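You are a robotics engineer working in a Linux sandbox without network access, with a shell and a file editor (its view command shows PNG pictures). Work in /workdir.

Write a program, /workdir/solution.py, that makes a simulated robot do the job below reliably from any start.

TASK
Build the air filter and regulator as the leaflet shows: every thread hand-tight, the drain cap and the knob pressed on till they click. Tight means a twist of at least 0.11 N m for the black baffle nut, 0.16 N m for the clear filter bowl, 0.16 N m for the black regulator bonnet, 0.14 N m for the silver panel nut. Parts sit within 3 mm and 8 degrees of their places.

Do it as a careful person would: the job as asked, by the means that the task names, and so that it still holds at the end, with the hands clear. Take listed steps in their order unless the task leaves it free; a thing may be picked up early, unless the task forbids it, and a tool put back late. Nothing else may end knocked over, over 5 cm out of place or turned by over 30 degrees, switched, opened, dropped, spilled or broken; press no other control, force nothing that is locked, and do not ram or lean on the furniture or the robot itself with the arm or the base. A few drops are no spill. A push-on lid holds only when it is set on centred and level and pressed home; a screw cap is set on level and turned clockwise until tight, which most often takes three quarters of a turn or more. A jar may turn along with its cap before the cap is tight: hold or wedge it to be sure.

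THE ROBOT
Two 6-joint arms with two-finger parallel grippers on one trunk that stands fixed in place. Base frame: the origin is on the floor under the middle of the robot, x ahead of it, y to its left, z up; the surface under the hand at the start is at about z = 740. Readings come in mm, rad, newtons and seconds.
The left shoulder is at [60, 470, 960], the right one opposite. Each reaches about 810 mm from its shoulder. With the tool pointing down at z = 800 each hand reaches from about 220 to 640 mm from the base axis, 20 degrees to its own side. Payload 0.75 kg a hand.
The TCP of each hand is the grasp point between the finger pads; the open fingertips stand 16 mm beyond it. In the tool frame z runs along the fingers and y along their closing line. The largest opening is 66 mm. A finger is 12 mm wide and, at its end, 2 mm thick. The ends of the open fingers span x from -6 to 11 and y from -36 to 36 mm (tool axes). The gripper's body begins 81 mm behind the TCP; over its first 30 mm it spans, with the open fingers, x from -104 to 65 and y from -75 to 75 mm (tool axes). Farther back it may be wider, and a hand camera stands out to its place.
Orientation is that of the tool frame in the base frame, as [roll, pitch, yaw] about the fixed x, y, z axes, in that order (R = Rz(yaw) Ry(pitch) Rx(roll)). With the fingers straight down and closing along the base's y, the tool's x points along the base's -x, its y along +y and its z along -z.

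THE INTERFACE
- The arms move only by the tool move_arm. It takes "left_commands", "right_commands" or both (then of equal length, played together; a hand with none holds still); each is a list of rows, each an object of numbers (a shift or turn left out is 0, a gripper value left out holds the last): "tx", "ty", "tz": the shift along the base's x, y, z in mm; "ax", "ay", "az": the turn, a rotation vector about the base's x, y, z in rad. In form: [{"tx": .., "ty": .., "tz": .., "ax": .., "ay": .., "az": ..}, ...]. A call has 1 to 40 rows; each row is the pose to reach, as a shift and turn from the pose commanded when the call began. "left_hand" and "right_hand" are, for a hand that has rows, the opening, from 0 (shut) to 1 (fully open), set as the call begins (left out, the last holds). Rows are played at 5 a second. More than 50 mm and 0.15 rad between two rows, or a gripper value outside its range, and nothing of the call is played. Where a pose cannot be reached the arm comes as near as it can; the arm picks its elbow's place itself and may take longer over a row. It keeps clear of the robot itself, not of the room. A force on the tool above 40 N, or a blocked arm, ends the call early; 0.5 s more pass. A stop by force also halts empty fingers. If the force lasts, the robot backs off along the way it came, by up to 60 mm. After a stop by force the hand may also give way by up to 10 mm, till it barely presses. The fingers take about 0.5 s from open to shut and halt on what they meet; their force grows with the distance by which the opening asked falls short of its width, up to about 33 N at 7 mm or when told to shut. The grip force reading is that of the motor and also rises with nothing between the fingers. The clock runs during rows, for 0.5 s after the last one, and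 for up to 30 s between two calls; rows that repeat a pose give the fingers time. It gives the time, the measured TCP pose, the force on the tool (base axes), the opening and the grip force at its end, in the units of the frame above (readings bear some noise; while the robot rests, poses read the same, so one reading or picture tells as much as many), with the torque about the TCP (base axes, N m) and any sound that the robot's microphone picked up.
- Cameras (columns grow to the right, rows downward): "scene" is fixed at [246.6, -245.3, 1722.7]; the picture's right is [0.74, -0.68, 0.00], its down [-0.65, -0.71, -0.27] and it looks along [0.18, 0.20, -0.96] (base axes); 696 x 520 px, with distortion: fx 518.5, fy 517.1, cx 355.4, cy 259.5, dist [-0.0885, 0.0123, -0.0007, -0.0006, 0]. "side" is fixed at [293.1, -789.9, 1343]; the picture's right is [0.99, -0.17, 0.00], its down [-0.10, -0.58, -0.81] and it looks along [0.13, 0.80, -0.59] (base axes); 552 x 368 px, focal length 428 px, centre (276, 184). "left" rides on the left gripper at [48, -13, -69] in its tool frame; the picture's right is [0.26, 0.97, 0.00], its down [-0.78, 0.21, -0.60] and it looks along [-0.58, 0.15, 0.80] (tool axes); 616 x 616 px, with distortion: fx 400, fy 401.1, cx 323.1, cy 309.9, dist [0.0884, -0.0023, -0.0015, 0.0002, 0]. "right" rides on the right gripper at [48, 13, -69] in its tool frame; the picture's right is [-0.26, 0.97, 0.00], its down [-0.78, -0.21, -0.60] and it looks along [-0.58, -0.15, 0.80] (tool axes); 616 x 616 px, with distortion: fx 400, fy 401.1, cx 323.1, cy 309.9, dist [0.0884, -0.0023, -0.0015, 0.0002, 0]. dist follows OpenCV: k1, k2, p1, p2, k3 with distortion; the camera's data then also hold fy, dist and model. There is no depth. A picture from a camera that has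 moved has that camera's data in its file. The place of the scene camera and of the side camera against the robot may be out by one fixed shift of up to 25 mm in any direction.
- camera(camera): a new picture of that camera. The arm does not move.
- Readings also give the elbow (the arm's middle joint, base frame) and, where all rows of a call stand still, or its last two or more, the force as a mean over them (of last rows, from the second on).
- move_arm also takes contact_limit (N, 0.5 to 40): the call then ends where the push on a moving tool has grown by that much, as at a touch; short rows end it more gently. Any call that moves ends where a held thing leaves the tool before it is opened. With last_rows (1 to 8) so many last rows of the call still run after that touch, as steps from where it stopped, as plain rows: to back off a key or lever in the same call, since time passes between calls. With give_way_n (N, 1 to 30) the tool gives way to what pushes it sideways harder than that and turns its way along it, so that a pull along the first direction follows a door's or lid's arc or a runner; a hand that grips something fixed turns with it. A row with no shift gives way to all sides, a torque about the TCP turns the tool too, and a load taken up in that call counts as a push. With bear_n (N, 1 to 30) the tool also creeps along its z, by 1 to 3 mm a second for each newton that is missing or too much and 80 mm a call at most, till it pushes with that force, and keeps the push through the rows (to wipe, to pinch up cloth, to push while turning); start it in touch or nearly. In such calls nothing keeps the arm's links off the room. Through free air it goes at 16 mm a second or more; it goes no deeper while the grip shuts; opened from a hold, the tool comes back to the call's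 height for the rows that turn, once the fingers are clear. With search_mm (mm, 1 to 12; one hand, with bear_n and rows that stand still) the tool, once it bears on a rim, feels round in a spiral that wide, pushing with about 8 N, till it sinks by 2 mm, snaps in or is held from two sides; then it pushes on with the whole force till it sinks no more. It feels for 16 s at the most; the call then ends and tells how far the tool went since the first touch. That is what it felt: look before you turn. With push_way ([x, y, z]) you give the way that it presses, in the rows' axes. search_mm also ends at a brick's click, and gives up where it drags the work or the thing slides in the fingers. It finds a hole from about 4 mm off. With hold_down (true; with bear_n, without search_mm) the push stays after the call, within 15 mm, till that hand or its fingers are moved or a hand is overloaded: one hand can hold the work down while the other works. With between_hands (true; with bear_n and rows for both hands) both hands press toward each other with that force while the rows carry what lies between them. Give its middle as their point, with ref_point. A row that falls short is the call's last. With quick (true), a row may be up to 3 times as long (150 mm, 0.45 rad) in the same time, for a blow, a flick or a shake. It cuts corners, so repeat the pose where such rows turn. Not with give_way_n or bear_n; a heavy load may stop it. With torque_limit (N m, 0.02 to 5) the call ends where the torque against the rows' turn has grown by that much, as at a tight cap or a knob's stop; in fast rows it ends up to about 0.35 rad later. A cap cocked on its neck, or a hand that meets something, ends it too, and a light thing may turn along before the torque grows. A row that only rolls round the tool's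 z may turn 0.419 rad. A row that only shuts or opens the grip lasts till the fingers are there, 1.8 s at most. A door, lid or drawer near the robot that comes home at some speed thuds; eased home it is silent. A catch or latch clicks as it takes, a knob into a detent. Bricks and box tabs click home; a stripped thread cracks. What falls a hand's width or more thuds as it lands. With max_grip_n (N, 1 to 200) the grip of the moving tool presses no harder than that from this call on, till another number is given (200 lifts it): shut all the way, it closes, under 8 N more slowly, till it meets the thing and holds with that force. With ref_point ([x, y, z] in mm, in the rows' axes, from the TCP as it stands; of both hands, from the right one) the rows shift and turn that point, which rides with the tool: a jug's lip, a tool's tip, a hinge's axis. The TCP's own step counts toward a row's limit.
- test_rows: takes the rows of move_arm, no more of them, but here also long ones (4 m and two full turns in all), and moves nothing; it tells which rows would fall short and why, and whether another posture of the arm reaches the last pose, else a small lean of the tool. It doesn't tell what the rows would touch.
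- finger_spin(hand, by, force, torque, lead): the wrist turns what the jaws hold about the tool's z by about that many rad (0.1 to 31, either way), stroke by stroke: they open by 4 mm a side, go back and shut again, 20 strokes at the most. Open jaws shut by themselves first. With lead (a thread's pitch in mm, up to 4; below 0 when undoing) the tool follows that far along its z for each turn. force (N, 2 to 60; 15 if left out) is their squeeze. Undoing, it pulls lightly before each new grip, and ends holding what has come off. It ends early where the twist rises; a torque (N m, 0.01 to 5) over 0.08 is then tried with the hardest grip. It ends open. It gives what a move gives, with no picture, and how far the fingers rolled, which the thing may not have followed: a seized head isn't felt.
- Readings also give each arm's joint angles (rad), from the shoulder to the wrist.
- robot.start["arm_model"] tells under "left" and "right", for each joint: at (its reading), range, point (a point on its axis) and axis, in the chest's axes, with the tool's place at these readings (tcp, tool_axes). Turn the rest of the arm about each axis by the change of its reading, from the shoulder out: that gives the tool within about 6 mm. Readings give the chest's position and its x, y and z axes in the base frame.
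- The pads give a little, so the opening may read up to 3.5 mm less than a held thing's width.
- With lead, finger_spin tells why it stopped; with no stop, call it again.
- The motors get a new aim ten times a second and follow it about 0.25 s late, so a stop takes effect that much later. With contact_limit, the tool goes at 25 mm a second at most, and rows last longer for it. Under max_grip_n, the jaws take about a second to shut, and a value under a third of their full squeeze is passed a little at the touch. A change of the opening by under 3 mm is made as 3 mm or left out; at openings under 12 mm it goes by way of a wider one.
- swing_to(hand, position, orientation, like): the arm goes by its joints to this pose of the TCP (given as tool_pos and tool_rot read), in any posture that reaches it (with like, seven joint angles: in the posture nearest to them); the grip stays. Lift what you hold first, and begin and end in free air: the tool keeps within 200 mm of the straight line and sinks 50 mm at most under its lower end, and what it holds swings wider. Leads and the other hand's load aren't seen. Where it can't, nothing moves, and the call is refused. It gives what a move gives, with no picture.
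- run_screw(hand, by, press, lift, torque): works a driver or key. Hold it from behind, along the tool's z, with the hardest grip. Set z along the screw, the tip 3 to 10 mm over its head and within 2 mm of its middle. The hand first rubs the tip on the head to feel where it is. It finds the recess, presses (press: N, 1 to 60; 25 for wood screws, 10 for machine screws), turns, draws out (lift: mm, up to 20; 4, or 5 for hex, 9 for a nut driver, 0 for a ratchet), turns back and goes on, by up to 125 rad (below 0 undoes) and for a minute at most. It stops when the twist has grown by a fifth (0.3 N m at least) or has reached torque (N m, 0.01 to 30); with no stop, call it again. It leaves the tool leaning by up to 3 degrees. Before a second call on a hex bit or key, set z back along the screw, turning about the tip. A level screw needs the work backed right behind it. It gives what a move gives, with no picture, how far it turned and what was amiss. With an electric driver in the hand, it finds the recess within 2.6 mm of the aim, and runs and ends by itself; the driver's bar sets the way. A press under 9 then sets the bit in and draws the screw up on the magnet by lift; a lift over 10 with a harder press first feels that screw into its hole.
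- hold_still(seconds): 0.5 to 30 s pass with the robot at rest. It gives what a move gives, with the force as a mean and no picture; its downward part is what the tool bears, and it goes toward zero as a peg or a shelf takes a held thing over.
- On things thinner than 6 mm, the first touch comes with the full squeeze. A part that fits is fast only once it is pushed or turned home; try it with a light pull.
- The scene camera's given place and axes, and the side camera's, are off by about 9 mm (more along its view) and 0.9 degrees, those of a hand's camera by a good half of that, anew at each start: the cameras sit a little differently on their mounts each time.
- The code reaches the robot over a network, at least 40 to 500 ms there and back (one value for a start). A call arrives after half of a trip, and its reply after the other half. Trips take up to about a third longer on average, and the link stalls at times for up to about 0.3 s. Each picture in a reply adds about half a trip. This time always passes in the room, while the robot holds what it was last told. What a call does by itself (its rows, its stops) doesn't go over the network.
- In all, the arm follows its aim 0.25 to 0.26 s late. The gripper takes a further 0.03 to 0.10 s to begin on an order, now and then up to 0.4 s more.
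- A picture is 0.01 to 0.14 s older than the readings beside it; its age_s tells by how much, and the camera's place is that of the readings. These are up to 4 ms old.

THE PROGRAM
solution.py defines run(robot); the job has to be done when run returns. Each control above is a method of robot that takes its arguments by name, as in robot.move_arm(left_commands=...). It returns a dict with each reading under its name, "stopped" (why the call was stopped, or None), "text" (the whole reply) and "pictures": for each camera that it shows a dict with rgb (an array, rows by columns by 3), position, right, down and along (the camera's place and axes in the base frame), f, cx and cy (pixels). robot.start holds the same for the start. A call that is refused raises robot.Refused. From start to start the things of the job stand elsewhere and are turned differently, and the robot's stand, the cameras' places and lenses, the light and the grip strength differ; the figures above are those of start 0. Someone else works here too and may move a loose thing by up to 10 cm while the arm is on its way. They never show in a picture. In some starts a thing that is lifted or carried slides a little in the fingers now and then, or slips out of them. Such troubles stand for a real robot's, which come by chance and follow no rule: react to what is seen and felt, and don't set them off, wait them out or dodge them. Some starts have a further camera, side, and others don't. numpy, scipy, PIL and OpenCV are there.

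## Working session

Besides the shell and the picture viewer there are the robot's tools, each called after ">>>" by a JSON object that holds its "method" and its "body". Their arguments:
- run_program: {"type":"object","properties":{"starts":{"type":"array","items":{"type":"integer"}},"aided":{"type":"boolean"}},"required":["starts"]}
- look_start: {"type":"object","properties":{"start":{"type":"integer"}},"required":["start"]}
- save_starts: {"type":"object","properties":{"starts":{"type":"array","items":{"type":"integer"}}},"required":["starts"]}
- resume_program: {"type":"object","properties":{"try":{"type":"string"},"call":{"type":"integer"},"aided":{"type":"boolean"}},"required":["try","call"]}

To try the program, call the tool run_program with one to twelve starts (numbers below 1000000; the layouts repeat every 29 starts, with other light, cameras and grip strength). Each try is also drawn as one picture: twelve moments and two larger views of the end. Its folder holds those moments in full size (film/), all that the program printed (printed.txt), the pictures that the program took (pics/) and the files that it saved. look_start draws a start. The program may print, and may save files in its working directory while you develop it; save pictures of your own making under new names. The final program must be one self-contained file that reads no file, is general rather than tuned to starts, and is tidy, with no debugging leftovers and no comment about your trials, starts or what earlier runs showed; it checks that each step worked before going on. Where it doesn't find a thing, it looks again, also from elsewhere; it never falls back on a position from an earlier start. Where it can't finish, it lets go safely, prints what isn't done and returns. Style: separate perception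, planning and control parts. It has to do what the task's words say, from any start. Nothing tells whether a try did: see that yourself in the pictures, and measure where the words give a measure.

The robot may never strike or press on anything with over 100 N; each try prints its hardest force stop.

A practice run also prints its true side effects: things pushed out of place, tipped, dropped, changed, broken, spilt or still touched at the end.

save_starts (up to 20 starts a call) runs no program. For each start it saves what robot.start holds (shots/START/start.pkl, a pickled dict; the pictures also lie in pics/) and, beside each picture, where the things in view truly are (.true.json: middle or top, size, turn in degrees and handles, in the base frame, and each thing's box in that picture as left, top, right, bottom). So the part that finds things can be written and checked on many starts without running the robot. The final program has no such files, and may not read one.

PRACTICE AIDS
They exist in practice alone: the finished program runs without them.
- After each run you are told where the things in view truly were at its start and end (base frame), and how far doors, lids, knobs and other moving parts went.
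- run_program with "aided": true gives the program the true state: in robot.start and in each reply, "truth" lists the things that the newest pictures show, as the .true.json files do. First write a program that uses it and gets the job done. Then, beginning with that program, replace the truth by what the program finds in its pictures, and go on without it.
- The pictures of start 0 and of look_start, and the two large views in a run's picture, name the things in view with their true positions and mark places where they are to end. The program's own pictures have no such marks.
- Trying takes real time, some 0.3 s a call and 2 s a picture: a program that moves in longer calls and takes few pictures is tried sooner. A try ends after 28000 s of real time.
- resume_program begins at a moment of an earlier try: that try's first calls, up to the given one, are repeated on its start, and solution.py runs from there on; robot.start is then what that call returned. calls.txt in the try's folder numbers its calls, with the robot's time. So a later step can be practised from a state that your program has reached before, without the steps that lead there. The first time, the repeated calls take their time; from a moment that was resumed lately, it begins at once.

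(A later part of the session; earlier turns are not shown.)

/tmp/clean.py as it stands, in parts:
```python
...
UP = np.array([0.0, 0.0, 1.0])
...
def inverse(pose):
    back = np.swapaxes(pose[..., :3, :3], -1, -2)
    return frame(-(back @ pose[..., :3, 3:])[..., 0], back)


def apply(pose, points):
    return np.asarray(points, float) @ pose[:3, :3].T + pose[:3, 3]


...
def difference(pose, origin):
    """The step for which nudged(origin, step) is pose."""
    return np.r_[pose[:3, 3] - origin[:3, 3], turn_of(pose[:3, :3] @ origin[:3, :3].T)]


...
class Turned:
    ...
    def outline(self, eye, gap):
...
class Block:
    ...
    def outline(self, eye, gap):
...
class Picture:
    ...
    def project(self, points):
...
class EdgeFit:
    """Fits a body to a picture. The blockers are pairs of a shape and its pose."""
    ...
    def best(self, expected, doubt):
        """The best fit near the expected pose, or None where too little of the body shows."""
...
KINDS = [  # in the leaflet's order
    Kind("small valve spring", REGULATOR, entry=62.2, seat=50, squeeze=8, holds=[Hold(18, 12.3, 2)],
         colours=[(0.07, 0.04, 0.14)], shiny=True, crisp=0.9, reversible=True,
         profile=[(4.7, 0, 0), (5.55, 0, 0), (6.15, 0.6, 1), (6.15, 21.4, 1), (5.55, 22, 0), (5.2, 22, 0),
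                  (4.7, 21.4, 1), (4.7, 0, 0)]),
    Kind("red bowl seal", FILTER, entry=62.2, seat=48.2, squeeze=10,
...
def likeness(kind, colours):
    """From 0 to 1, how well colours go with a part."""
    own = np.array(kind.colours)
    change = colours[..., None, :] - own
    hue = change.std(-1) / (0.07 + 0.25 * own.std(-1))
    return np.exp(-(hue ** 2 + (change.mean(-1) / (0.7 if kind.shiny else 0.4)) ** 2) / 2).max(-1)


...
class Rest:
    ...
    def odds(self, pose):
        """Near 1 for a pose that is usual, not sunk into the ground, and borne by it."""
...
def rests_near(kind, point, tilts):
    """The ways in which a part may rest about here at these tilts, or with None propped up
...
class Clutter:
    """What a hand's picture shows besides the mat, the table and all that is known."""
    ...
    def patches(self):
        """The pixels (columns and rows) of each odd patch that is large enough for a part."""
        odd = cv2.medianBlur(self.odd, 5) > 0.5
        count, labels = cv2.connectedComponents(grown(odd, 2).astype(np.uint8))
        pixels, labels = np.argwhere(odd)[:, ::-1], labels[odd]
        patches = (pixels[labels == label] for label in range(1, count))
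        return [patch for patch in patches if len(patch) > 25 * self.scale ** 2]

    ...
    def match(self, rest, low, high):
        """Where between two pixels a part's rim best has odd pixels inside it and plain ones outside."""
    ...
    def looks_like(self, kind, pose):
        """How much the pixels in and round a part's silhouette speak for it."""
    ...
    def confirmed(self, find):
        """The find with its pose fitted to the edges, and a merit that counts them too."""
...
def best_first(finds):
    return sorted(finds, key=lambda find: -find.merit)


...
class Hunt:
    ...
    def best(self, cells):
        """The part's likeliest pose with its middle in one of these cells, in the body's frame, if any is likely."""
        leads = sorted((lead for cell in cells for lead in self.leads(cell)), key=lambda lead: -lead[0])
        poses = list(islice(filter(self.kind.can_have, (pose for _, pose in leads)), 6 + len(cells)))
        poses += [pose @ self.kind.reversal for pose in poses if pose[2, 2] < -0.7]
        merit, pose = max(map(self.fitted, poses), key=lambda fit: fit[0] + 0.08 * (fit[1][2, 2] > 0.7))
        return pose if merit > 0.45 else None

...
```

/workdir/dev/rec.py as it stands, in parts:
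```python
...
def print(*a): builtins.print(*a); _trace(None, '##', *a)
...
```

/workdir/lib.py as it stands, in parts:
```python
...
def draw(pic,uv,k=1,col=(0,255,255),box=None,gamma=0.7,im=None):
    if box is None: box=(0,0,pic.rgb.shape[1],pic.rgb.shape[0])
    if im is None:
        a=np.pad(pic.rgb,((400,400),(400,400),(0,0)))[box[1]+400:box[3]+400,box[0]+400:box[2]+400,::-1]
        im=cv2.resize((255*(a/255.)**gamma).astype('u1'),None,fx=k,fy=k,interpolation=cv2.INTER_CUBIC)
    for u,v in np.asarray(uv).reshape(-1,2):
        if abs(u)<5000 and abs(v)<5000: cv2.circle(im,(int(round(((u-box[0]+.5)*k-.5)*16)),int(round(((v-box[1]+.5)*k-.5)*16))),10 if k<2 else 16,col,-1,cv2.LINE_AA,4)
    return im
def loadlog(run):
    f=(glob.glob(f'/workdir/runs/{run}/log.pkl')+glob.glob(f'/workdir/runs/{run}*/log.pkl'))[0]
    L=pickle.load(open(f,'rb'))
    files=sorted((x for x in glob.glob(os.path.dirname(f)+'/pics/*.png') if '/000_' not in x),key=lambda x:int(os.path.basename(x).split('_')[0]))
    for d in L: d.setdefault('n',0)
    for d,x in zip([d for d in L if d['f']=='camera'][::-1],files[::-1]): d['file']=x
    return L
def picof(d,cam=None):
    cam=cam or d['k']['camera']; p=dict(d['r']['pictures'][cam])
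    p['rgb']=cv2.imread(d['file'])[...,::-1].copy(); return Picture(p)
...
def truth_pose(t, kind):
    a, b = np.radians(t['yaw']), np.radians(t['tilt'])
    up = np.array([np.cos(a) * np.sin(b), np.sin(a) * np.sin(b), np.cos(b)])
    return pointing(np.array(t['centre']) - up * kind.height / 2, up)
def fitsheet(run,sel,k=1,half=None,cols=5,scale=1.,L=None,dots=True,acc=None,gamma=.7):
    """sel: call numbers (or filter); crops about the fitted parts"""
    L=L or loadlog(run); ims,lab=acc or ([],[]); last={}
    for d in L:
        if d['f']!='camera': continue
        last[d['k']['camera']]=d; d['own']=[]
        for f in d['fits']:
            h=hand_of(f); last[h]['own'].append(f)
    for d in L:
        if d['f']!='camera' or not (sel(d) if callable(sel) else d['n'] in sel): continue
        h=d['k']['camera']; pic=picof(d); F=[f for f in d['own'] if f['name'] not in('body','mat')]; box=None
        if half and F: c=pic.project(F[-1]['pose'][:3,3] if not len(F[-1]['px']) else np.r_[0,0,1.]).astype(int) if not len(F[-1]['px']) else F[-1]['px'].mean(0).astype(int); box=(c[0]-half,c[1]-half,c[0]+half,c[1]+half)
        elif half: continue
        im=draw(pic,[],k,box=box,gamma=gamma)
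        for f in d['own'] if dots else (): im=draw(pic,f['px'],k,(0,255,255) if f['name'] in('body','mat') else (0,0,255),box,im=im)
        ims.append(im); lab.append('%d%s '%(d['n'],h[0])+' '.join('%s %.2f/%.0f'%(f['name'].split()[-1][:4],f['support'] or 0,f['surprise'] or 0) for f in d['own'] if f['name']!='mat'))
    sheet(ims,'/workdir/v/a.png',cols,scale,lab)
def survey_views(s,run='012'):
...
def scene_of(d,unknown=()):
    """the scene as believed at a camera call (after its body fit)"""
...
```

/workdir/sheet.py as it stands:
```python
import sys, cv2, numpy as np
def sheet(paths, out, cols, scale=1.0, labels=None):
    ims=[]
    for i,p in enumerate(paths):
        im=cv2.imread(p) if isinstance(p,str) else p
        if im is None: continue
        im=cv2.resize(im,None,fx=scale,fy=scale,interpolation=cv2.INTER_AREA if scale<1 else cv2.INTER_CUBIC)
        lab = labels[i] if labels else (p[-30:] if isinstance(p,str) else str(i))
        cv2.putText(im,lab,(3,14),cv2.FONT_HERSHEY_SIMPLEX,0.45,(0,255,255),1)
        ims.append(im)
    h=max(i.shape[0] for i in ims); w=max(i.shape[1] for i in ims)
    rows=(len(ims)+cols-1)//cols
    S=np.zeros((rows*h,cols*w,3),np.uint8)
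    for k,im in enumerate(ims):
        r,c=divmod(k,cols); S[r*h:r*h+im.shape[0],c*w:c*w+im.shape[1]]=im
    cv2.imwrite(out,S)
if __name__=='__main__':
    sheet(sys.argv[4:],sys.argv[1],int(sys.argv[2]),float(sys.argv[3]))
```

```bash
cd /workdir && cat > /tmp/d1.py <<'EOF'
exec(open('lib.py').read())
L=loadlog('046_start310'); D={d['n']:d for d in L}
kind=KINDS[9]; print(kind.name,kind.rests,kind.colours,kind.crisp,kind.shiny)
ims=[];lab=[]
for n in (400,406,408):
    d=D[n]; h=d['k']['camera']; pic=picof(d); sc=scene_of(d,unknown=(9,)); c=Clutter(sc,h,pic)
    t=[t for t in d['r'].get('truth',[]) if 'button' in t['name']]
    print(n,h,[ (x['centre'],x.get('tilt'),x.get('yaw')) for x in t])
    if not t: continue
    T=inverse(sc.mat.pose)@truth_pose(t[0],kind); spot=apply(T,UP*kind.height/2)
    print(' spot',spot)
    px=pic.project(apply(c.mat,spot)).astype(int)
    for patch in c.patches():
        ap=np.linalg.norm(patch-px,axis=1).min()
        if ap>60: continue
        lk=likeness(kind,c.colour[patch[:,1],patch[:,0]])
        radius=kind.radius*pic.focal[0]/np.linalg.norm(spot-c.eye)
        print('  patch',len(patch),'apart',ap,'alike',(lk>0.2).sum(),'need',0.45*radius**2, 'mean colour',c.colour[patch[:,1],patch[:,0]].mean(0))
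        low,high=patch.min(0),patch.max(0)
        for tilts in (kind.rests[:1],kind.rests[1:],None):
            for rests in rests_near(kind,spot,tilts):
                for f in best_first(c.match(r,low,high) for r in rests)[:1]:
                    g=c.confirmed(f)
                    print('    tilt %.0f ground %.0f match %.2f looks %.2f odds %.2f -> %.2f looks %.2f'%(np.degrees(np.arccos(f.rest.rotation[2,2])),f.rest.ground,f.merit,c.looks_like(kind,f.pose),f.rest.odds(f.pose),g.merit,c.looks_like(kind,g.pose)), (g.middle-spot))
    box=(px[0]-60,px[1]-60,px[0]+60,px[1]+60)
    ims.append(draw(pic,[],3,box=box)); lab.append(str(n))
    o=np.pad(c.odd,400)[box[1]+400:box[3]+400,box[0]+400:box[2]+400]
    ims.append(cv2.cvtColor(cv2.resize((o*255).astype('u1'),None,fx=3,fy=3),cv2.COLOR_GRAY2BGR)); lab.append('odd')
sheet(ims,'/workdir/v/a.png',4,1,lab)
EOF
python3 - < /tmp/d1.py
```

```text
steel spring button [np.float64(0.0), np.float64(0.8534746216554477), np.float64(1.5707963267948966), np.float64(3.141592653589793)] [(0.24, 0.18, 0.27)] 0.9 True
400 right [([366.0, -132.0, 761.0], 48, 22.0)]
 spot [-125.57  -68.49    6.88]
  patch 2104 apart 0.0 alike 2104 need 340.87808621716846 mean colour [0.11 0.06 0.17]
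    tilt 0 ground -2 match 0.38 looks 0.55 odds 1.00 -> 0.00 looks 0.26 [ 4.38 -5.34 -1.71]
    tilt 49 ground -2 match 0.50 looks 0.61 odds 0.80 -> 0.00 looks 0.47 [-3.71 -0.76  0.32]
    tilt 90 ground -2 match 0.47 looks 0.60 odds 0.80 -> 0.00 looks 0.60 [-3.25  3.44  2.12]
    tilt 180 ground -2 match 0.37 looks 0.53 odds 0.80 -> 0.00 looks 0.33 [-1.65  5.08 -1.47]
    tilt 0 ground -2 match 0.38 looks 0.55 odds 0.55 -> 0.00 looks 0.34 [ 0.68 -1.67 -3.22]
    tilt 18 ground -2 match 0.40 looks 0.53 odds 0.55 -> 0.00 looks 0.26 [ 3.69 -3.54 -2.14]
    tilt 36 ground -2 match 0.50 looks 0.65 odds 0.55 -> 0.00 looks 0.26 [ 1.54 -0.19 -0.04]
    tilt 54 ground -2 match 0.49 looks 0.62 odds 0.55 -> 0.00 looks 0.43 [-4.29  0.49 -1.39]
    tilt 72 ground -2 match 0.46 looks 0.57 odds 0.55 -> 0.00 looks 0.29 [2.55 1.38 0.57]
    tilt 90 ground -2 match 0.46 looks 0.60 odds 0.55 -> 0.00 looks 0.60 [-3.23  3.66  2.04]
    tilt 108 ground -2 match 0.42 looks 0.58 odds 0.55 -> 0.00 looks 0.45 [-3.64  1.69  2.83]
    tilt 126 ground -2 match 0.53 looks 0.62 odds 0.55 -> 0.00 looks 0.27 [ 3.89 -2.32  1.3 ]
    tilt 144 ground -2 match 0.47 looks 0.64 odds 0.55 -> 0.00 looks 0.52 [-0.53  1.97  2.72]
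    tilt 162 ground -2 match 0.39 looks 0.58 odds 0.55 -> 0.00 looks 0.31 [ 2.53 -0.64 -1.1 ]
    tilt 180 ground -2 match 0.37 looks 0.53 odds 0.55 -> 0.00 looks 0.28 [ 1.    1.61 -4.63]
406 right [([366.0, -132.0, 761.0], 48, 22.0)]
 spot [-125.5   -68.45    6.88]
  patch 2456 apart 0.0 alike 2456 need 285.39538532262856 mean colour [0.85 0.81 0.97]
    tilt 0 ground -2 match 0.62 looks 0.37 odds 1.00 -> 0.06 looks 0.31 [-1.84 -1.96 -1.42]
    tilt 49 ground -2 match 0.73 looks 0.44 odds 0.80 -> 0.02 looks 0.33 [-2.26 -0.61  0.14]
    tilt 90 ground -2 match 0.81 looks 0.46 odds 0.80 -> 0.00 looks 0.38 [-2.91 -0.71  2.06]
    tilt 180 ground -2 match 0.76 looks 0.46 odds 0.80 -> 0.00 looks 0.33 [ 0.42  0.14 -1.41]
    tilt 0 ground -2 match 0.62 looks 0.37 odds 0.55 -> 0.04 looks 0.32 [-1.6  -1.38 -1.72]
    tilt 18 ground -2 match 0.72 looks 0.43 odds 0.55 -> 0.02 looks 0.30 [-3.16 -1.85  0.41]
    tilt 36 ground -2 match 0.77 looks 0.45 odds 0.55 -> 0.01 looks 0.42 [-1.69  0.42  0.34]
    tilt 54 ground -2 match 0.73 looks 0.44 odds 0.55 -> 0.03 looks 0.43 [ 1.74 -1.06  0.18]
    tilt 72 ground -2 match 0.75 looks 0.44 odds 0.55 -> 0.01 looks 0.37 [ 0.66 -2.21  1.13]
    tilt 90 ground -2 match 0.79 looks 0.45 odds 0.55 -> 0.00 looks 0.44 [-1.92 -0.29  1.07]
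    tilt 108 ground -2 match 0.75 looks 0.43 odds 0.55 -> 0.00 looks 0.38 [-2.27  0.34  0.31]
    tilt 126 ground -2 match 0.77 looks 0.44 odds 0.55 -> 0.01 looks 0.40 [-0.27 -2.01  3.1 ]
    tilt 144 ground -2 match 0.76 looks 0.45 odds 0.55 -> 0.00 looks 0.38 [ 0.55 -1.36  2.07]
    tilt 162 ground -2 match 0.75 looks 0.46 odds 0.55 -> 0.00 looks 0.36 [0.21 0.29 0.12]
    tilt 180 ground -2 match 0.76 looks 0.46 odds 0.55 -> 0.01 looks 0.45 [ 2.6   1.59 -2.  ]
408 right [([366.0, -132.0, 761.0], 48, 22.0)]
 spot [-125.51  -68.45    6.88]
  patch 2381 apart 0.0 alike 2381 need 318.6666689295348 mean colour [0.78 0.75 0.91]
    tilt 0 ground -2 match 0.53 looks 0.38 odds 1.00 -> 0.02 looks 0.36 [ 1.2   0.39 -1.26]
    tilt 49 ground -2 match 0.59 looks 0.38 odds 0.80 -> 0.02 looks 0.31 [0.62 2.33 0.71]
    tilt 90 ground -2 match 0.65 looks 0.39 odds 0.80 -> 0.00 looks 0.28 [-2.08 -0.11  1.63]
    tilt 180 ground -2 match 0.56 looks 0.40 odds 0.80 -> 0.00 looks 0.34 [ 4.61 -0.49 -1.38]
    tilt 0 ground -2 match 0.53 looks 0.38 odds 0.55 -> 0.03 looks 0.37 [ 1.08  0.15 -1.11]
    tilt 18 ground -2 match 0.53 looks 0.38 odds 0.55 -> 0.04 looks 0.38 [-0.18 -0.52 -0.25]
    tilt 36 ground -2 match 0.55 looks 0.39 odds 0.55 -> 0.04 looks 0.38 [-0.81 -0.72  0.45]
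    tilt 54 ground -2 match 0.62 looks 0.38 odds 0.55 -> 0.00 looks 0.25 [ 0.74  2.49 -1.08]
    tilt 72 ground -2 match 0.64 looks 0.40 odds 0.55 -> 0.00 looks 0.31 [ 1.94 -2.94  1.45]
    tilt 90 ground -2 match 0.65 looks 0.39 odds 0.55 -> 0.00 looks 0.29 [-0.41  0.33  0.14]
    tilt 108 ground -2 match 0.69 looks 0.43 odds 0.55 -> 0.00 looks 0.37 [ 0.61 -1.34  3.62]
    tilt 126 ground -2 match 0.67 looks 0.43 odds 0.55 -> 0.00 looks 0.40 [ 1.78 -1.24  3.46]
    tilt 144 ground -2 match 0.61 looks 0.42 odds 0.55 -> 0.01 looks 0.43 [ 2.54 -0.71  2.39]
    tilt 162 ground -2 match 0.60 looks 0.43 odds 0.55 -> 0.00 looks 0.39 [ 2.86 -1.1   1.44]
    tilt 180 ground -2 match 0.56 looks 0.40 odds 0.55 -> 0.02 looks 0.41 [ 6.78 -2.06 -2.17]
```

View /workdir/v/a.png

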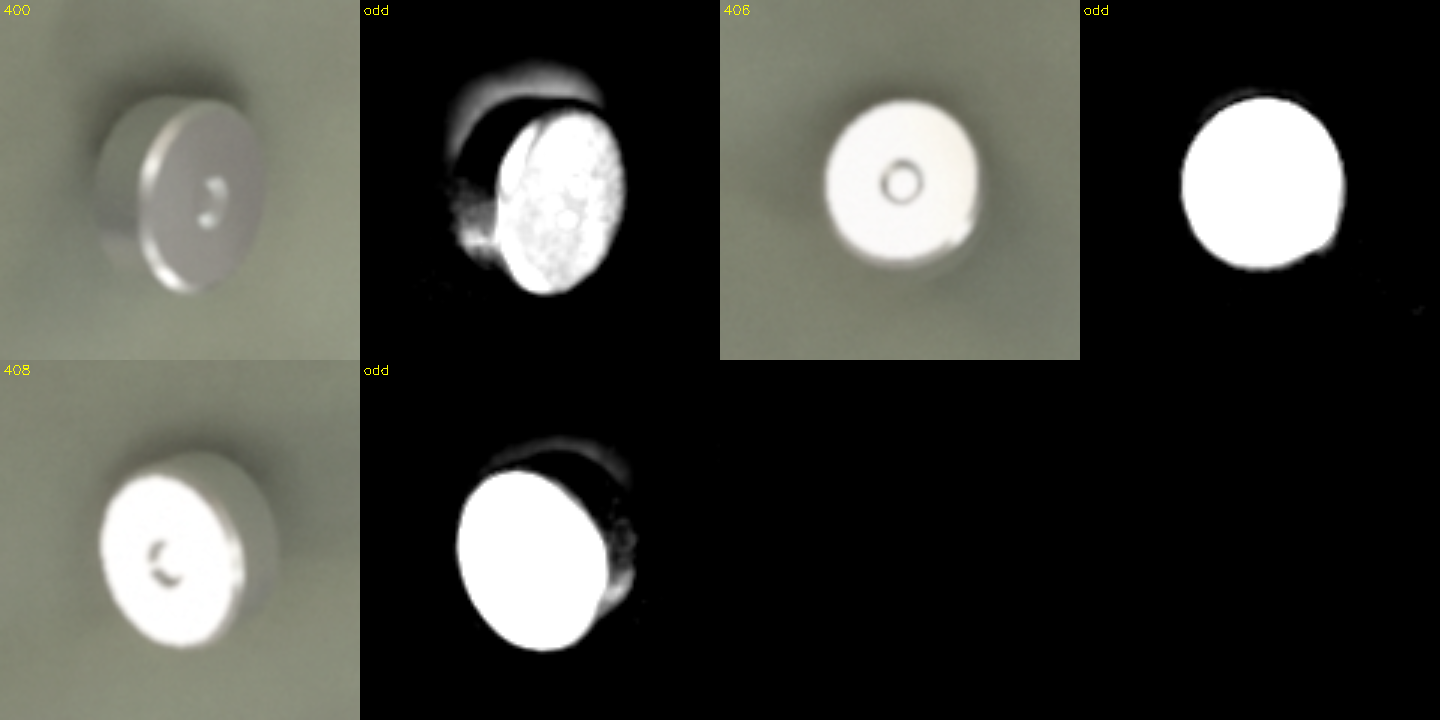

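```bash
cd /workdir && cat src/25_picture.py && cat src/35_catalog.py
```

```text
# =====================================================================================
# Perception: pictures, and fitting a shape's edges to them (poses in the camera's frame)
# =====================================================================================

class Picture:
    def __init__(self, data):
        self.rgb = np.asarray(data["rgb"])
        axes = np.array([data["right"], data["down"], data["along"]], float).T
        self.given_pose = frame(data["position"], Rotation.from_matrix(axes).as_matrix())
        self.focal = np.array([data["f"], data.get("fy", data["f"])], float)
        self.centre = np.array([data["cx"], data["cy"]], float)
        self.distortion = np.array(data.get("dist", np.zeros(5)), float)
        self.tones = cv2.GaussianBlur((self.rgb / np.float32(255)) ** np.float32(0.7), (0, 0), 0.7)
        self.edge_maps = {}

    def project(self, points):
        depth = np.maximum(points[..., 2], 1e-3)
        x, y = points[..., 0] / depth, points[..., 1] / depth
        k1, k2, p1, p2, k3 = self.distortion
        r2 = np.minimum(x * x + y * y, 3.0)
        gain = 1 + r2 * (k1 + r2 * (k2 + r2 * k3))
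        u = x * gain + 2 * p1 * x * y + p2 * (r2 + 2 * x * x)
        v = y * gain + p1 * (r2 + 2 * y * y) + 2 * p2 * x * y
        return np.stack([u, v], -1) * self.focal + self.centre

    def rays(self, pixels):
        flat = (np.asarray(pixels, float).reshape(-1, 1, 2) - self.centre) / self.focal
        flat = cv2.undistortPoints(flat, np.eye(3), self.distortion).reshape(-1, 2)
        return unit(np.c_[flat, np.ones(len(flat))])

    def contains(self, pixels, border=4):
        size = np.array(self.rgb.shape[1::-1])
        return ((pixels > border) & (pixels < size - 1 - border)).all(-1)

    @cached_property
    def colours(self):
        """Logarithms of red, green and blue."""
        return np.log(cv2.GaussianBlur(self.rgb.astype(np.float32), (0, 0), 0.8) + 6)

    def tones_at(self, pixels):
        pixels = pixels.astype(np.float32)
        return cv2.remap(self.tones, pixels[..., 0], pixels[..., 1], cv2.INTER_LINEAR,
                         borderMode=cv2.BORDER_REPLICATE)

    def edge_map(self, blur):
        """For eight directions: how much each pixel's neighbourhood is like an edge across it."""
        if 0 not in self.edge_maps:
            gx = cv2.Sobel(self.tones, cv2.CV_32F, 1, 0, scale=1 / 8)
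            gy = cv2.Sobel(self.tones, cv2.CV_32F, 0, 1, scale=1 / 8)
            xx, yy, xy = (gx * gx).sum(2), (gy * gy).sum(2), (gx * gy).sum(2)
            size = np.sqrt(xx + yy) + 1e-6
            ridge = (size / cv2.dilate(size, np.ones((3, 3), np.uint8))) ** 2
            strength = np.clip(size / 0.025 - 0.2, 0, 1) * ridge
            angles = np.arange(8) * np.pi / 4
            self.edge_maps[0] = [
                strength * (0.5 + (float(np.cos(a)) * (xx - yy) / 2 + float(np.sin(a)) * xy) / size ** 2) ** 4
                for a in angles]
        if blur not in self.edge_maps:
            window = np.ones((2 * (blur // 2) + 1,) * 2, np.uint8)
            self.edge_maps[blur] = np.array([
                cv2.GaussianBlur(cv2.dilate(layer, window), (0, 0), 0.6 * blur)
                for layer in self.edge_maps[0]])
        return self.edge_maps[blur]

    def edge_likeness(self, pixels, normals, blur):
        layers = self.edge_map(blur)
        layer = np.rint(np.arctan2(normals[..., 1], normals[..., 0]) * 8 / np.pi).astype(int) % 8
        u = np.clip(np.rint(pixels[..., 0]).astype(int), 0, layers.shape[2] - 1)
        v = np.clip(np.rint(pixels[..., 1]).astype(int), 0, layers.shape[1] - 1)
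        return layers[layer, v, u]

    def nearest_edges(self, pixels, normals, reach):
        """For each pixel, the offset along its normal to a near, clear edge, and how clear it is."""
        offsets = np.arange(-reach - 1, reach + 1.01, 0.5)
        line = pixels[:, None] + offsets[:, None] * normals[:, None]
        aside = 1.2 * normals[:, None, ::-1] * [-1, 1]
        tones = sum(self.tones_at(line + k * aside) for k in (-1, 0, 1)) / 3
        slope, offsets = np.linalg.norm(tones[:, 2:] - tones[:, :-2], axis=2), offsets[2:-2]
        before, here, after = slope[:, :-2], slope[:, 1:-1], slope[:, 2:]
        clearness = np.where((here > before) & (here >= after) & (here > 0.01), here / 0.06, 0)
        merit = np.minimum(clearness, 0.9 + 0.1 * clearness) * np.exp(-1.4 * (offsets / reach) ** 2)
        best = np.arange(len(pixels)), merit.argmax(1)
        bend = np.minimum(before[best] - 2 * here[best] + after[best], -1e-9)
        refined = offsets[best[1]] + np.clip(0.25 * (before[best] - after[best]) / bend, -0.5, 0.5)
        return refined, np.minimum(clearness[best], 1)


@dataclass
class Sighting:
    """A fitted pose, with what the picture alone says about it."""
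    pose: np.ndarray
    information: np.ndarray
    pull: np.ndarray
    samples: int
    support: float
    surprise: float

    @property
    def merit(self):
        return self.support - 0.004 * self.surprise

    def blurred(self, doubt):
        """The sighting with a doubt of its own, for what the fit may get wrong as a whole."""
        kept = np.linalg.inv(np.eye(6) + self.information @ doubt)
        return replace(self, information=kept @ self.information, pull=kept @ self.pull)


class EdgeFit:
    """Fits a body to a picture. The blockers are pairs of a shape and its pose."""

    FEWEST_SAMPLES = 14

    def __init__(self, picture, shapes, blockers=(), hides_itself=True, sample_gap=5.0):
        self.picture, self.shapes, self.hides_itself, self.sample_gap = picture, shapes, hides_itself, sample_gap
        self.blockers = [(shape, inverse(pose)) for shape, pose in blockers]

    def blocked(self, points):
        blocked = ~self.picture.contains(self.picture.project(points)) | (points[:, 2] < 20)
        for shape, back in self.blockers:
            blocked[~blocked] = shape.hides(apply(back, points[~blocked]), back[:3, 3])
        return blocked

    def outline(self, pose):
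        """The visible edges, in the body's own frame."""
        eye = inverse(pose)[:3, 3]
        gap = self.sample_gap * np.linalg.norm(eye) / self.picture.focal[0]
        outline = np.vstack([shape.outline(eye, gap) for shape in self.shapes])
        outline = outline[~self.blocked(apply(pose, outline[:, 0]))]
        for shape in self.shapes if self.hides_itself else ():
            outline = outline[~shape.hides(outline[:, 0] + 0.25 * outline[:, 2], eye)]
        return outline

    def colours(self, pose):
        """Colours of the visible surface of a turned body."""
        shape, = self.shapes
        points = apply(pose, shape.surface[~shape.hides(shape.surface, inverse(pose)[:3, 3])])
        columns, rows = np.rint(self.picture.project(points[~self.blocked(points)])).astype(int).T
        return self.picture.colours[rows, columns]

    def linearised(self, outline, pose):
        """The samples' pixels and normals, and how a step of the pose moves the pixels."""
        points, along, _ = moved_outline(pose, outline).transpose(1, 0, 2)
        pixels = self.picture.project(points)
        by_shift = (self.picture.project(points[:, None] + 0.01 * np.eye(3)) - pixels[:, None]) / 0.01
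        by_turn = np.cross((points - pose[:3, 3])[:, :, None], by_shift, axis=1)
        normals = unit(np.einsum("nkp,nk->np", by_shift, along))[:, ::-1] * [-1, 1]
        return pixels, normals, np.concatenate([by_shift, by_turn], 1)

    def guesses(self, outline, pose, root):
        """A few promising poses, from ever narrower clouds drawn within the doubt."""
        pixels, normals, motion = self.linearised(outline[::len(outline) // 160 + 1], pose)
        motion = np.einsum("nkp,kj->jnp", motion, root)
        across = (motion * normals).sum(2)
        sway = across @ across.T / len(pixels)
        reaches = np.sqrt(np.maximum(np.linalg.eigvalsh(sway), 0))
        blurs = [blur for blur in (6, 3, 1) if blur < reaches[-1] * 1.5]
        if not blurs:
            return []
        random = np.random.default_rng(0)
        count = int(np.clip(150 * np.prod(np.maximum(1.5 * reaches / blurs[0], 1)), 500, 12000))
        cloud = 1.3 * random.normal(size=(count, 6))
        for blur in np.repeat(blurs, 2):
            shifts = (cloud @ motion.reshape(6, -1)).reshape(len(cloud), -1, 2)
            merit = (self.picture.edge_likeness(pixels + shifts, normals, blur).mean(1)
                     - 0.004 * np.square(cloud).sum(1))
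            order, leaders = np.argsort(-merit)[:1000], []
            while len(order) and len(leaders) < 16:
                leaders.append(cloud[order[0]])
                apart = cloud[order] - leaders[-1]
                order = order[((apart @ sway) * apart).sum(1) > (1.5 * blur) ** 2]
            scatter = np.linalg.cholesky(np.linalg.inv(np.eye(6) * 2 + sway / (0.6 * blur) ** 2))
            cloud = np.vstack([leaders, np.repeat(leaders, 70, 0)
                               + random.normal(size=(70 * len(leaders), 6)) @ scatter.T])
        return [nudged(pose, root @ leader) for leader in leaders[:3]]

    def refine(self, pose, expected, root):
        for reach in (4, 4, 3, 3, 2, 2):
            if reach != 3:
                outline = self.outline(pose)
            if len(outline) < self.FEWEST_SAMPLES:
                return None
            pixels, normals, motion = self.linearised(outline, pose)
            offsets, clearness = self.picture.nearest_edges(pixels, normals, reach)
            rows = np.einsum("nkp,np->nk", motion, normals)
            swell = np.sign((outline[:, 2] @ pose[:3, :3].T * rows[:, :3]).sum(1))
            rows = np.c_[rows, swell]
            weights = clearness / (1 + (4 * offsets / reach) ** 2) / (1.0 + len(rows) / 200)
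            normal = rows.T @ (rows * weights[:, None]) + np.diag([0] * 6 + [1 / 0.25 ** 2])
            right = rows.T @ (weights * offsets)
            information = normal[:6, :6] - np.outer(normal[6, :6], normal[6, :6]) / normal[6, 6]
            pull = right[:6] - normal[6, :6] * right[6] / normal[6, 6]
            away = difference(pose, expected)
            whitened = np.linalg.solve(np.eye(6) + root.T @ information @ root,
                                       root.T @ (pull + information @ away))
            step = root @ whitened - away
            pose = nudged(pose, step)
        support = np.mean(np.minimum(2.5 * clearness, 1) * np.exp(-(offsets / 1.2) ** 2))
        return Sighting(pose, information, pull - information @ step, len(outline),
                        float(support), float(whitened @ whitened))

    def best(self, expected, doubt):
        """The best fit near the expected pose, or None where too little of the body shows."""
        values, vectors = np.linalg.eigh(doubt)
        root = vectors * np.sqrt(np.maximum(values, 0))
        best, start = None, expected
        for narrowing in (1, 0.25):
            outline = self.outline(start)
            if len(outline) < self.FEWEST_SAMPLES:
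                break
            guesses = [start] + self.guesses(outline, start, narrowing * root)
            fits = [self.refine(pose, expected, root) for pose in guesses]
            best = max(filter(None, fits + [best]), key=lambda fit: fit.merit, default=None)
            if best is None or np.linalg.norm(difference(best.pose, start)[:3]) < 10:
                break
            start = best.pose
        return best


# =====================================================================================
# The things of the job. The body's frame lies between its two axes, under its plate, and the
# mat's where the body first stands. A part's lies in the middle of its bottom, as it is built in.
# =====================================================================================

TABLE_TOP, MAT_TOP, BODY_LEVEL = 740.0, 752.0, 754.1
STUD_TOP = 116.2
FILTER, REGULATOR = np.array([0.0, 48.0, 0.0]), np.array([0.0, -48.0, 0.0])
MAT = Block((-194.7, -329.5, -13.3), (104.7, 329.8, -2.1), 0.7)
MAT_CORE = Block(MAT.low + 2, MAT.high - 2, 0)
WORK_AREA = Block((-241, -560, -60), (215, 414, -14.1), 0)
BOSS = [(21.45, 48.2, 0), (21.45, 60.5, 0), (20.05, 62.2, 1)]
BODY_SHAPES = [
    Block((-49.7, -94.7, 0), (49.7, 94.7, 11.95), 0.7),
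    Block((-32.05, 15.9, 12.4), (32.05, 80.1, 48.25), 4.15),
    Block((-32.05, -80.1, 12.4), (32.05, -15.9, 48.25), 4.15),
    Block((-19.9, -20, 15.4), (19.9, 20, 42.75), 3.4),
    Turned(BOSS + [(2.85, 62.2, 0), (2.85, 115.2, 0), (1.85, 116.2, 1), (0, 116.2, 0)], frame(FILTER)),
    Turned(BOSS + [(8, 62.2, 0), (7, 60.9, 1), (7, 50, 0), (0, 50, 0)], frame(REGULATOR)),
    Turned([(15.7, 32, 1), (15.7, 40.8, 0), (14.6, 40.8, 1), (0, 40.8, 0)],
           frame(REGULATOR + 31.4 * UP, about_y(-np.pi / 2))),
    prism([(11.5 * np.cos(a), 30 + 11.5 * np.sin(a)) for a in np.arange(6) * np.pi / 3], -90, 90),
]
BLOCKS = np.array([column for shape in BODY_SHAPES[:4] for column in shape.columns(np.eye(4))])
STANDS = [Turned([(radius, -2, 0), (radius, top, 0), (0, top, 0)], frame((x, y, 0)))
          for x, y, radius, top in [(-145, 135, 20.4, 5), (-145, -135, 4.5, 7), (-145, -210, 8.5, 5),
                                    (-60, -210, 7.5, 7)]]
STANDS += [Block((-177, 129.5, -2), (-113, 140.5, 4), 0)]
STUD_ROOM = Turned([(6, 0, 0), (6, STUD_TOP, 0)], frame(FILTER))
LEAFLET = [Block((180 + 0.6 * low, -220, -14), (420, 220, low + 30), 0) for low in range(-14, 250, 30)]
ROOM_SHAPES = [Block((-500, -2000, 0), (2000, 2000, TABLE_TOP), 0), Block((-500, -800, 0), (190, 800, 850), 0)]


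@dataclass(frozen=True)
class Hold:
    """Where the fingers meet a part."""
    height: float
    width: float
    depth: float         # behind the fingertips
    aside: float = 0.0   # from the part's axis, for a ring that is taken by its wall
    across: float = 1.0  # from the middle of the fingertips' edge, toward the part's bottom
    room: float = 14.0   # by which they are opened wider beforehand
    give: float = 4.5    # by which they may shut farther than its width
    tilts: tuple = (0, 4)  # of the tool from the part's axis, at which this hold serves
    dislike: float = 0.0
    berth: float = 3.5   # the least room round the gripper's body


@dataclass(eq=False)
class Kind:
    name: str
    axis: np.ndarray     # of the filter or of the regulator
    entry: float         # height of its bottom where it first meets what guides it
    seat: float          # height of its bottom when it is home
    squeeze: float
    holds: list
    colours: list        # logarithms of red, green and blue, less those of the mat
    profile: list
    shiny: bool = False
    reversible: bool = False
    soft: bool = False
    crisp: float = 1.0   # how well its edges show
    drop: float = 0.0    # how far it has to fall, since the fingers cannot follow
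    proud: float = 0.0   # how far above its seat it stays when it is only set on
    twist: float = 0.0   # that makes its thread tight
    push: Hold = None    # where it is pressed home
    clicks: bool = False

    def __post_init__(self):
        self.shape = Turned(self.profile)
        self.radius, self.height = self.shape.profile.max(0)
        self.reach = np.hypot(self.radius, self.height / 2)
        self.reversal = frame(UP * self.height, about_y(np.pi))

    @cached_property
    def rests(self):
        """The tilts at which it can lie still on a flat top."""
        corners = np.vstack([self.shape.profile, self.shape.profile * [-1, 1]]) - [0, self.height / 2]
        hull, tilts = ConvexHull(corners), []
        for ends, (out, up, _) in zip(corners[hull.simplices], hull.equations):
            low, high = sorted(ends @ [-up, out])
            if out > -1e-6 and high - low > max(5, 0.3 * self.radius) and low < 1 and high > -1:
                tilts.append(np.arccos(-up))
        return [tilt for tilt in sorted(tilts) if tilt < 2 or not self.reversible]

    def off_seat(self, pose):
        """How far its middle is from where it belongs, with this pose in the body's frame."""
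        return apply(pose, UP * self.height / 2) - self.axis - UP * (self.seat + self.height / 2)

    def can_have(self, pose):
        """Whether such a pose is neither sunk into the body nor through its seat."""
        points, offset = apply(pose, self.shape.surface), self.off_seat(pose)
        depth = -np.maximum(beside(BLOCKS, points), points[:, 2:] - BLOCKS[:, 6]).min()
        return bool(depth < 4 and (offset[2] > -6 or np.hypot(*offset[:2]) > 15))


KINDS = [  # in the leaflet's order
    Kind("small valve spring", REGULATOR, entry=62.2, seat=50, squeeze=8, holds=[Hold(18, 12.3, 2)],
         colours=[(0.07, 0.04, 0.14)], shiny=True, crisp=0.9, reversible=True,
         profile=[(4.7, 0, 0), (5.55, 0, 0), (6.15, 0.6, 1), (6.15, 21.4, 1), (5.55, 22, 0), (5.2, 22, 0),
                  (4.7, 21.4, 1), (4.7, 0, 0)]),
    Kind("red bowl seal", FILTER, entry=62.2, seat=48.2, squeeze=10,
         holds=[Hold(2.8, 3, 1, aside=side, across=3.9, room=10) for side in (23.5, -23.5)],
         proud=12.8, push=Hold(5.1, 45.5, 0, across=3.4, room=0),
         colours=[(0.15, -0.45, -0.55)], shiny=True, reversible=True,
         profile=[(22.1, 1.1, 1), (23.6, 0, 1), (25.1, 1.1, 1), (25.1, 4, 1), (23.6, 5.1, 1), (22.1, 4, 1),
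                  (22.1, 1.1, 0)]),
    Kind("brass poppet", REGULATOR, entry=72, seat=63.2, squeeze=8, holds=[Hold(13, 15.4, 2)],
         colours=[(-0.7, -0.8, -0.9), (0.15, 0, -0.15)], shiny=True, crisp=0.95,
         profile=[(0, 0, 0), (2.6, 0, 0), (3.75, 1.3, 1), (3.75, 8.8, 0), (7.7, 8.8, 1), (7.7, 15.05, 1),
                  (7.5, 17.05, 1), (2.4, 17.05, 1), (2.4, 29.15, 1), (1.7, 30, 0), (0, 30, 0)]),
    Kind("white swirl vane", FILTER, entry=116.2, seat=62.2, squeeze=8, holds=[Hold(6.5, 33, 2)],
         colours=[(0.33, 0.27, 0.33)], reversible=True,
         profile=[(3.65, 0, 0), (16.55, 0, 1), (16.55, 11.8, 1), (15.05, 11.8, 1), (8.9, 11.8, 1),
                  (3.65, 11.8, 1), (3.65, 0, 0)]),
    Kind("white valve seat", REGULATOR, entry=93.5, seat=62.2, squeeze=8, holds=[Hold(12, 28.2, 3)],
         colours=[(0.41, 0.35, 0.43)],
         profile=[(2.95, 0, 0), (14.1, 0, 1), (14.1, 22.1, 1), (13.2, 23, 1), (2.95, 23, 1), (2.95, 0, 0)]),
    Kind("bronze filter element", FILTER, entry=116.2, seat=74.2, squeeze=8, holds=[Hold(17, 26, 4)],
         colours=[(0.14, -0.17, -0.61)], reversible=True,
         profile=[(3.6, 0, 0), (12, 0, 1), (13, 1, 1), (13, 31.2, 1), (12, 32.2, 1), (4.6, 32.2, 0),
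                  (3.6, 31.2, 1), (3.6, 0, 0)]),
    Kind("black diaphragm", REGULATOR, entry=93.5, seat=85.4, squeeze=5,
         holds=[Hold(8.5, 13.8, 1.5, tilts=(0, 1.3)), Hold(0.6, 38.7, 4, across=0, give=20, tilts=(1.3, 4))],
         colours=[(-0.3, -0.39, -0.39)], shiny=True, soft=True,
         profile=[(0, 0, 0), (19.35, 0, 1), (19.35, 1.25, 1), (15.05, 1.25, 0), (15.05, 2.75, 1), (6.95, 2.75, 1),
                  (6.95, 12.15, 1), (5.45, 14.15, 1), (0, 14.15, 0)]),
    Kind("black baffle nut", FILTER, entry=116.2, seat=106.2, squeeze=15,
         holds=[Hold(11, 22.1, 2, tilts=(0, 1.65)), Hold(1, 34.2, 4, across=0, tilts=(2, 4))],
         proud=6.0, twist=0.11, colours=[(-1.34, -1.42, -1.3)],
         profile=[(3.25, 0, 0), (17.1, 0, 1), (17.1, 2, 1), (11.1, 2, 0), (11.1, 14.3, 1),
                  (3.25, 14.3, 1), (3.25, 0, 0)]),
    Kind("green main spring", REGULATOR, entry=99.6, seat=88.3, squeeze=8, holds=[Hold(20, 21.6, 4)],
         colours=[(-0.87, -0.45, -0.77)], crisp=0.75, reversible=True,
         profile=[(7.75, 0, 0), (9.8, 0, 0), (10.8, 1.2, 1), (10.8, 30.7, 1), (9.5, 32, 0), (8.75, 32, 0),
                  (7.75, 30.7, 1), (7.75, 0, 0)]),
    Kind("steel spring button", REGULATOR, entry=120.3, seat=114.3, squeeze=8,
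         holds=[Hold(11, 22.1, 1.5, tilts=(0, 2)), Hold(9, 22.1, 1.5, across=-2, tilts=(2, 4))],
         colours=[(0.24, 0.18, 0.27)], shiny=True, crisp=0.9,
         profile=[(0, 0, 0), (5.55, 0, 1), (6.95, 1.5, 1), (6.95, 6.2, 0), (11.05, 6.2, 1), (11.05, 14.3, 1),
                  (10.05, 15.3, 1), (3, 15.3, 1), (0, 13.3, 0)]),
    Kind("black regulator bonnet", REGULATOR, entry=129.6, seat=48.3, squeeze=25,
         holds=[Hold(40, 51.7, 8), Hold(76, 30.8, 6, tilts=(0, 2.0))], proud=3.7, twist=0.16,
         colours=[(-1.18, -1.27, -1.15)],
         profile=[(0, 45, 0), (22.5, 45, 0), (22.5, 0, 1), (25.85, 0, 1), (25.85, 46.05, 1), (23.85, 49.1, 1),
                  (15.5, 49.1, 0), (15.5, 62.1, 1), (15.4, 87, 1), (13.9, 89, 1), (0, 89, 0)]),
    Kind("clear filter bowl", FILTER, entry=121, seat=53.8, squeeze=15,
         holds=[Hold(58, 50.2, 6)], proud=4.3, twist=0.16,
         colours=[(-0.15, -0.09, 0.09)],
         profile=[(0, 0, 0), (25.1, 0, 1), (25.1, 7.4, 1), (25.1, 70, 0), (22.7, 77.2, 0), (13.8, 83.8, 0),
                  (4.45, 85.7, 1), (4.45, 95, 1), (3.45, 96, 1), (1.5, 96, 1), (0, 96, 0)]),
    Kind("silver panel nut", REGULATOR, entry=137.2, seat=97.8, squeeze=15,
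         holds=[Hold(5.5, 46.4, 1)] + [Hold(5.5, 6.9, 1, aside=side, across=3.9, room=7, dislike=4)
                                       for side in (19.75, -19.75)],
         proud=4.6, twist=0.14, colours=[(0.2, 0.08, 0.1)], shiny=True, reversible=True,
         profile=[(16.3, 0, 1), (23.2, 0, 1), (23.2, 8.8, 1), (22.35, 9.6, 1), (17.15, 9.6, 1),
                  (16.3, 8.8, 1), (16.3, 0, 0)]),
    Kind("black bowl guard", FILTER, entry=135, seat=48.2, squeeze=6, holds=[Hold(54, 56.8, 3)], drop=18,
         colours=[(-0.93, -0.93, -0.89)], reversible=True,
         profile=[(25.85, 0, 1), (28.4, 0, 1), (28.4, 60, 1), (25.85, 60, 1), (25.85, 0, 0)]),
    Kind("blue adjusting knob", REGULATOR, entry=137.2, seat=110.5, squeeze=15, holds=[Hold(17, 42.4, 4)],
         proud=1.5, push=Hold(31, 0, 0, across=4.7, room=3), clicks=True,
         colours=[(-0.96, -0.44, 0.2)],
         profile=[(0, 0, 0), (21.1, 0, 1), (21.1, 28, 1), (19, 31, 1), (0, 31, 0)]),
    Kind("orange drain cap", FILTER, entry=149.3, seat=139.2, squeeze=15,
         holds=[Hold(8, 17.4, 2, tilts=(0, 2)), Hold(7, 17.4, 2, across=-1, tilts=(2, 4))],
         proud=1.5, push=Hold(15, 0, 0, across=4.7, room=3), clicks=True,
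         colours=[(0.37, -0.48, -0.94)],
         profile=[(0, 0, 0), (8.6, 0, 1), (8.6, 14, 1), (7.6, 15, 1), (0, 15, 0)]),
]
```

```bash
cd /workdir && cat > /tmp/d2.py <<'EOF'
exec(open('lib.py').read())
L=loadlog('046_start310'); D={d['n']:d for d in L}
kind=KINDS[9]
ims=[];lab=[]
for n in (400,406,408):
    d=D[n]; h=d['k']['camera']; pic=picof(d); sc=scene_of(d,unknown=(9,)); c=Clutter(sc,h,pic)
    t=[t for t in d['r'].get('truth',[]) if 'button' in t['name']]
    T=inverse(sc.mat.pose)@truth_pose(t[0],kind); spot=apply(T,UP*kind.height/2)
    px=pic.project(apply(c.mat,spot)).astype(int)
    box=(px[0]-60,px[1]-60,px[0]+60,px[1]+60)
    axes=np.kron(np.eye(2), c.mat[:3, :3])
    fit=EdgeFit(pic,[kind.shape],c.blockers)
    s=fit.best(c.mat@T,axes@np.diag(np.square((3, 3, 0.8, 0.04, 0.04, 0.17)))@axes.T)
    print(n,s.support,s.surprise,s.samples,difference(inverse(c.mat)@s.pose,T), c.looks_like(kind,inverse(c.mat)@s.pose))
    for P,l in((c.mat@T,'true'),(s.pose,'fit')):
        ims.append(draw(pic,pic.project(apply(P,fit.outline(P)[:,0])),3,box=box)); lab.append(str(n)+l)
sheet(ims,'/workdir/v/a.png',4,1,lab)
EOF
python3 - < /tmp/d2.py
```

```text
400 0.2633825594966709 1.9234081871317217 111 [ 0.18 -3.99 -0.22 -0.    0.01  0.02] 0.36000341357251403
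406 0.2874844697395104 0.9210770644333632 105 [-1.07 -0.97 -0.17  0.   -0.02  0.11] 0.39255457915915914
408 0.29598696542668196 1.3935140605747187 108 [-0.83 -1.44 -0.09 -0.   -0.01  0.17] 0.28808435141790323
```

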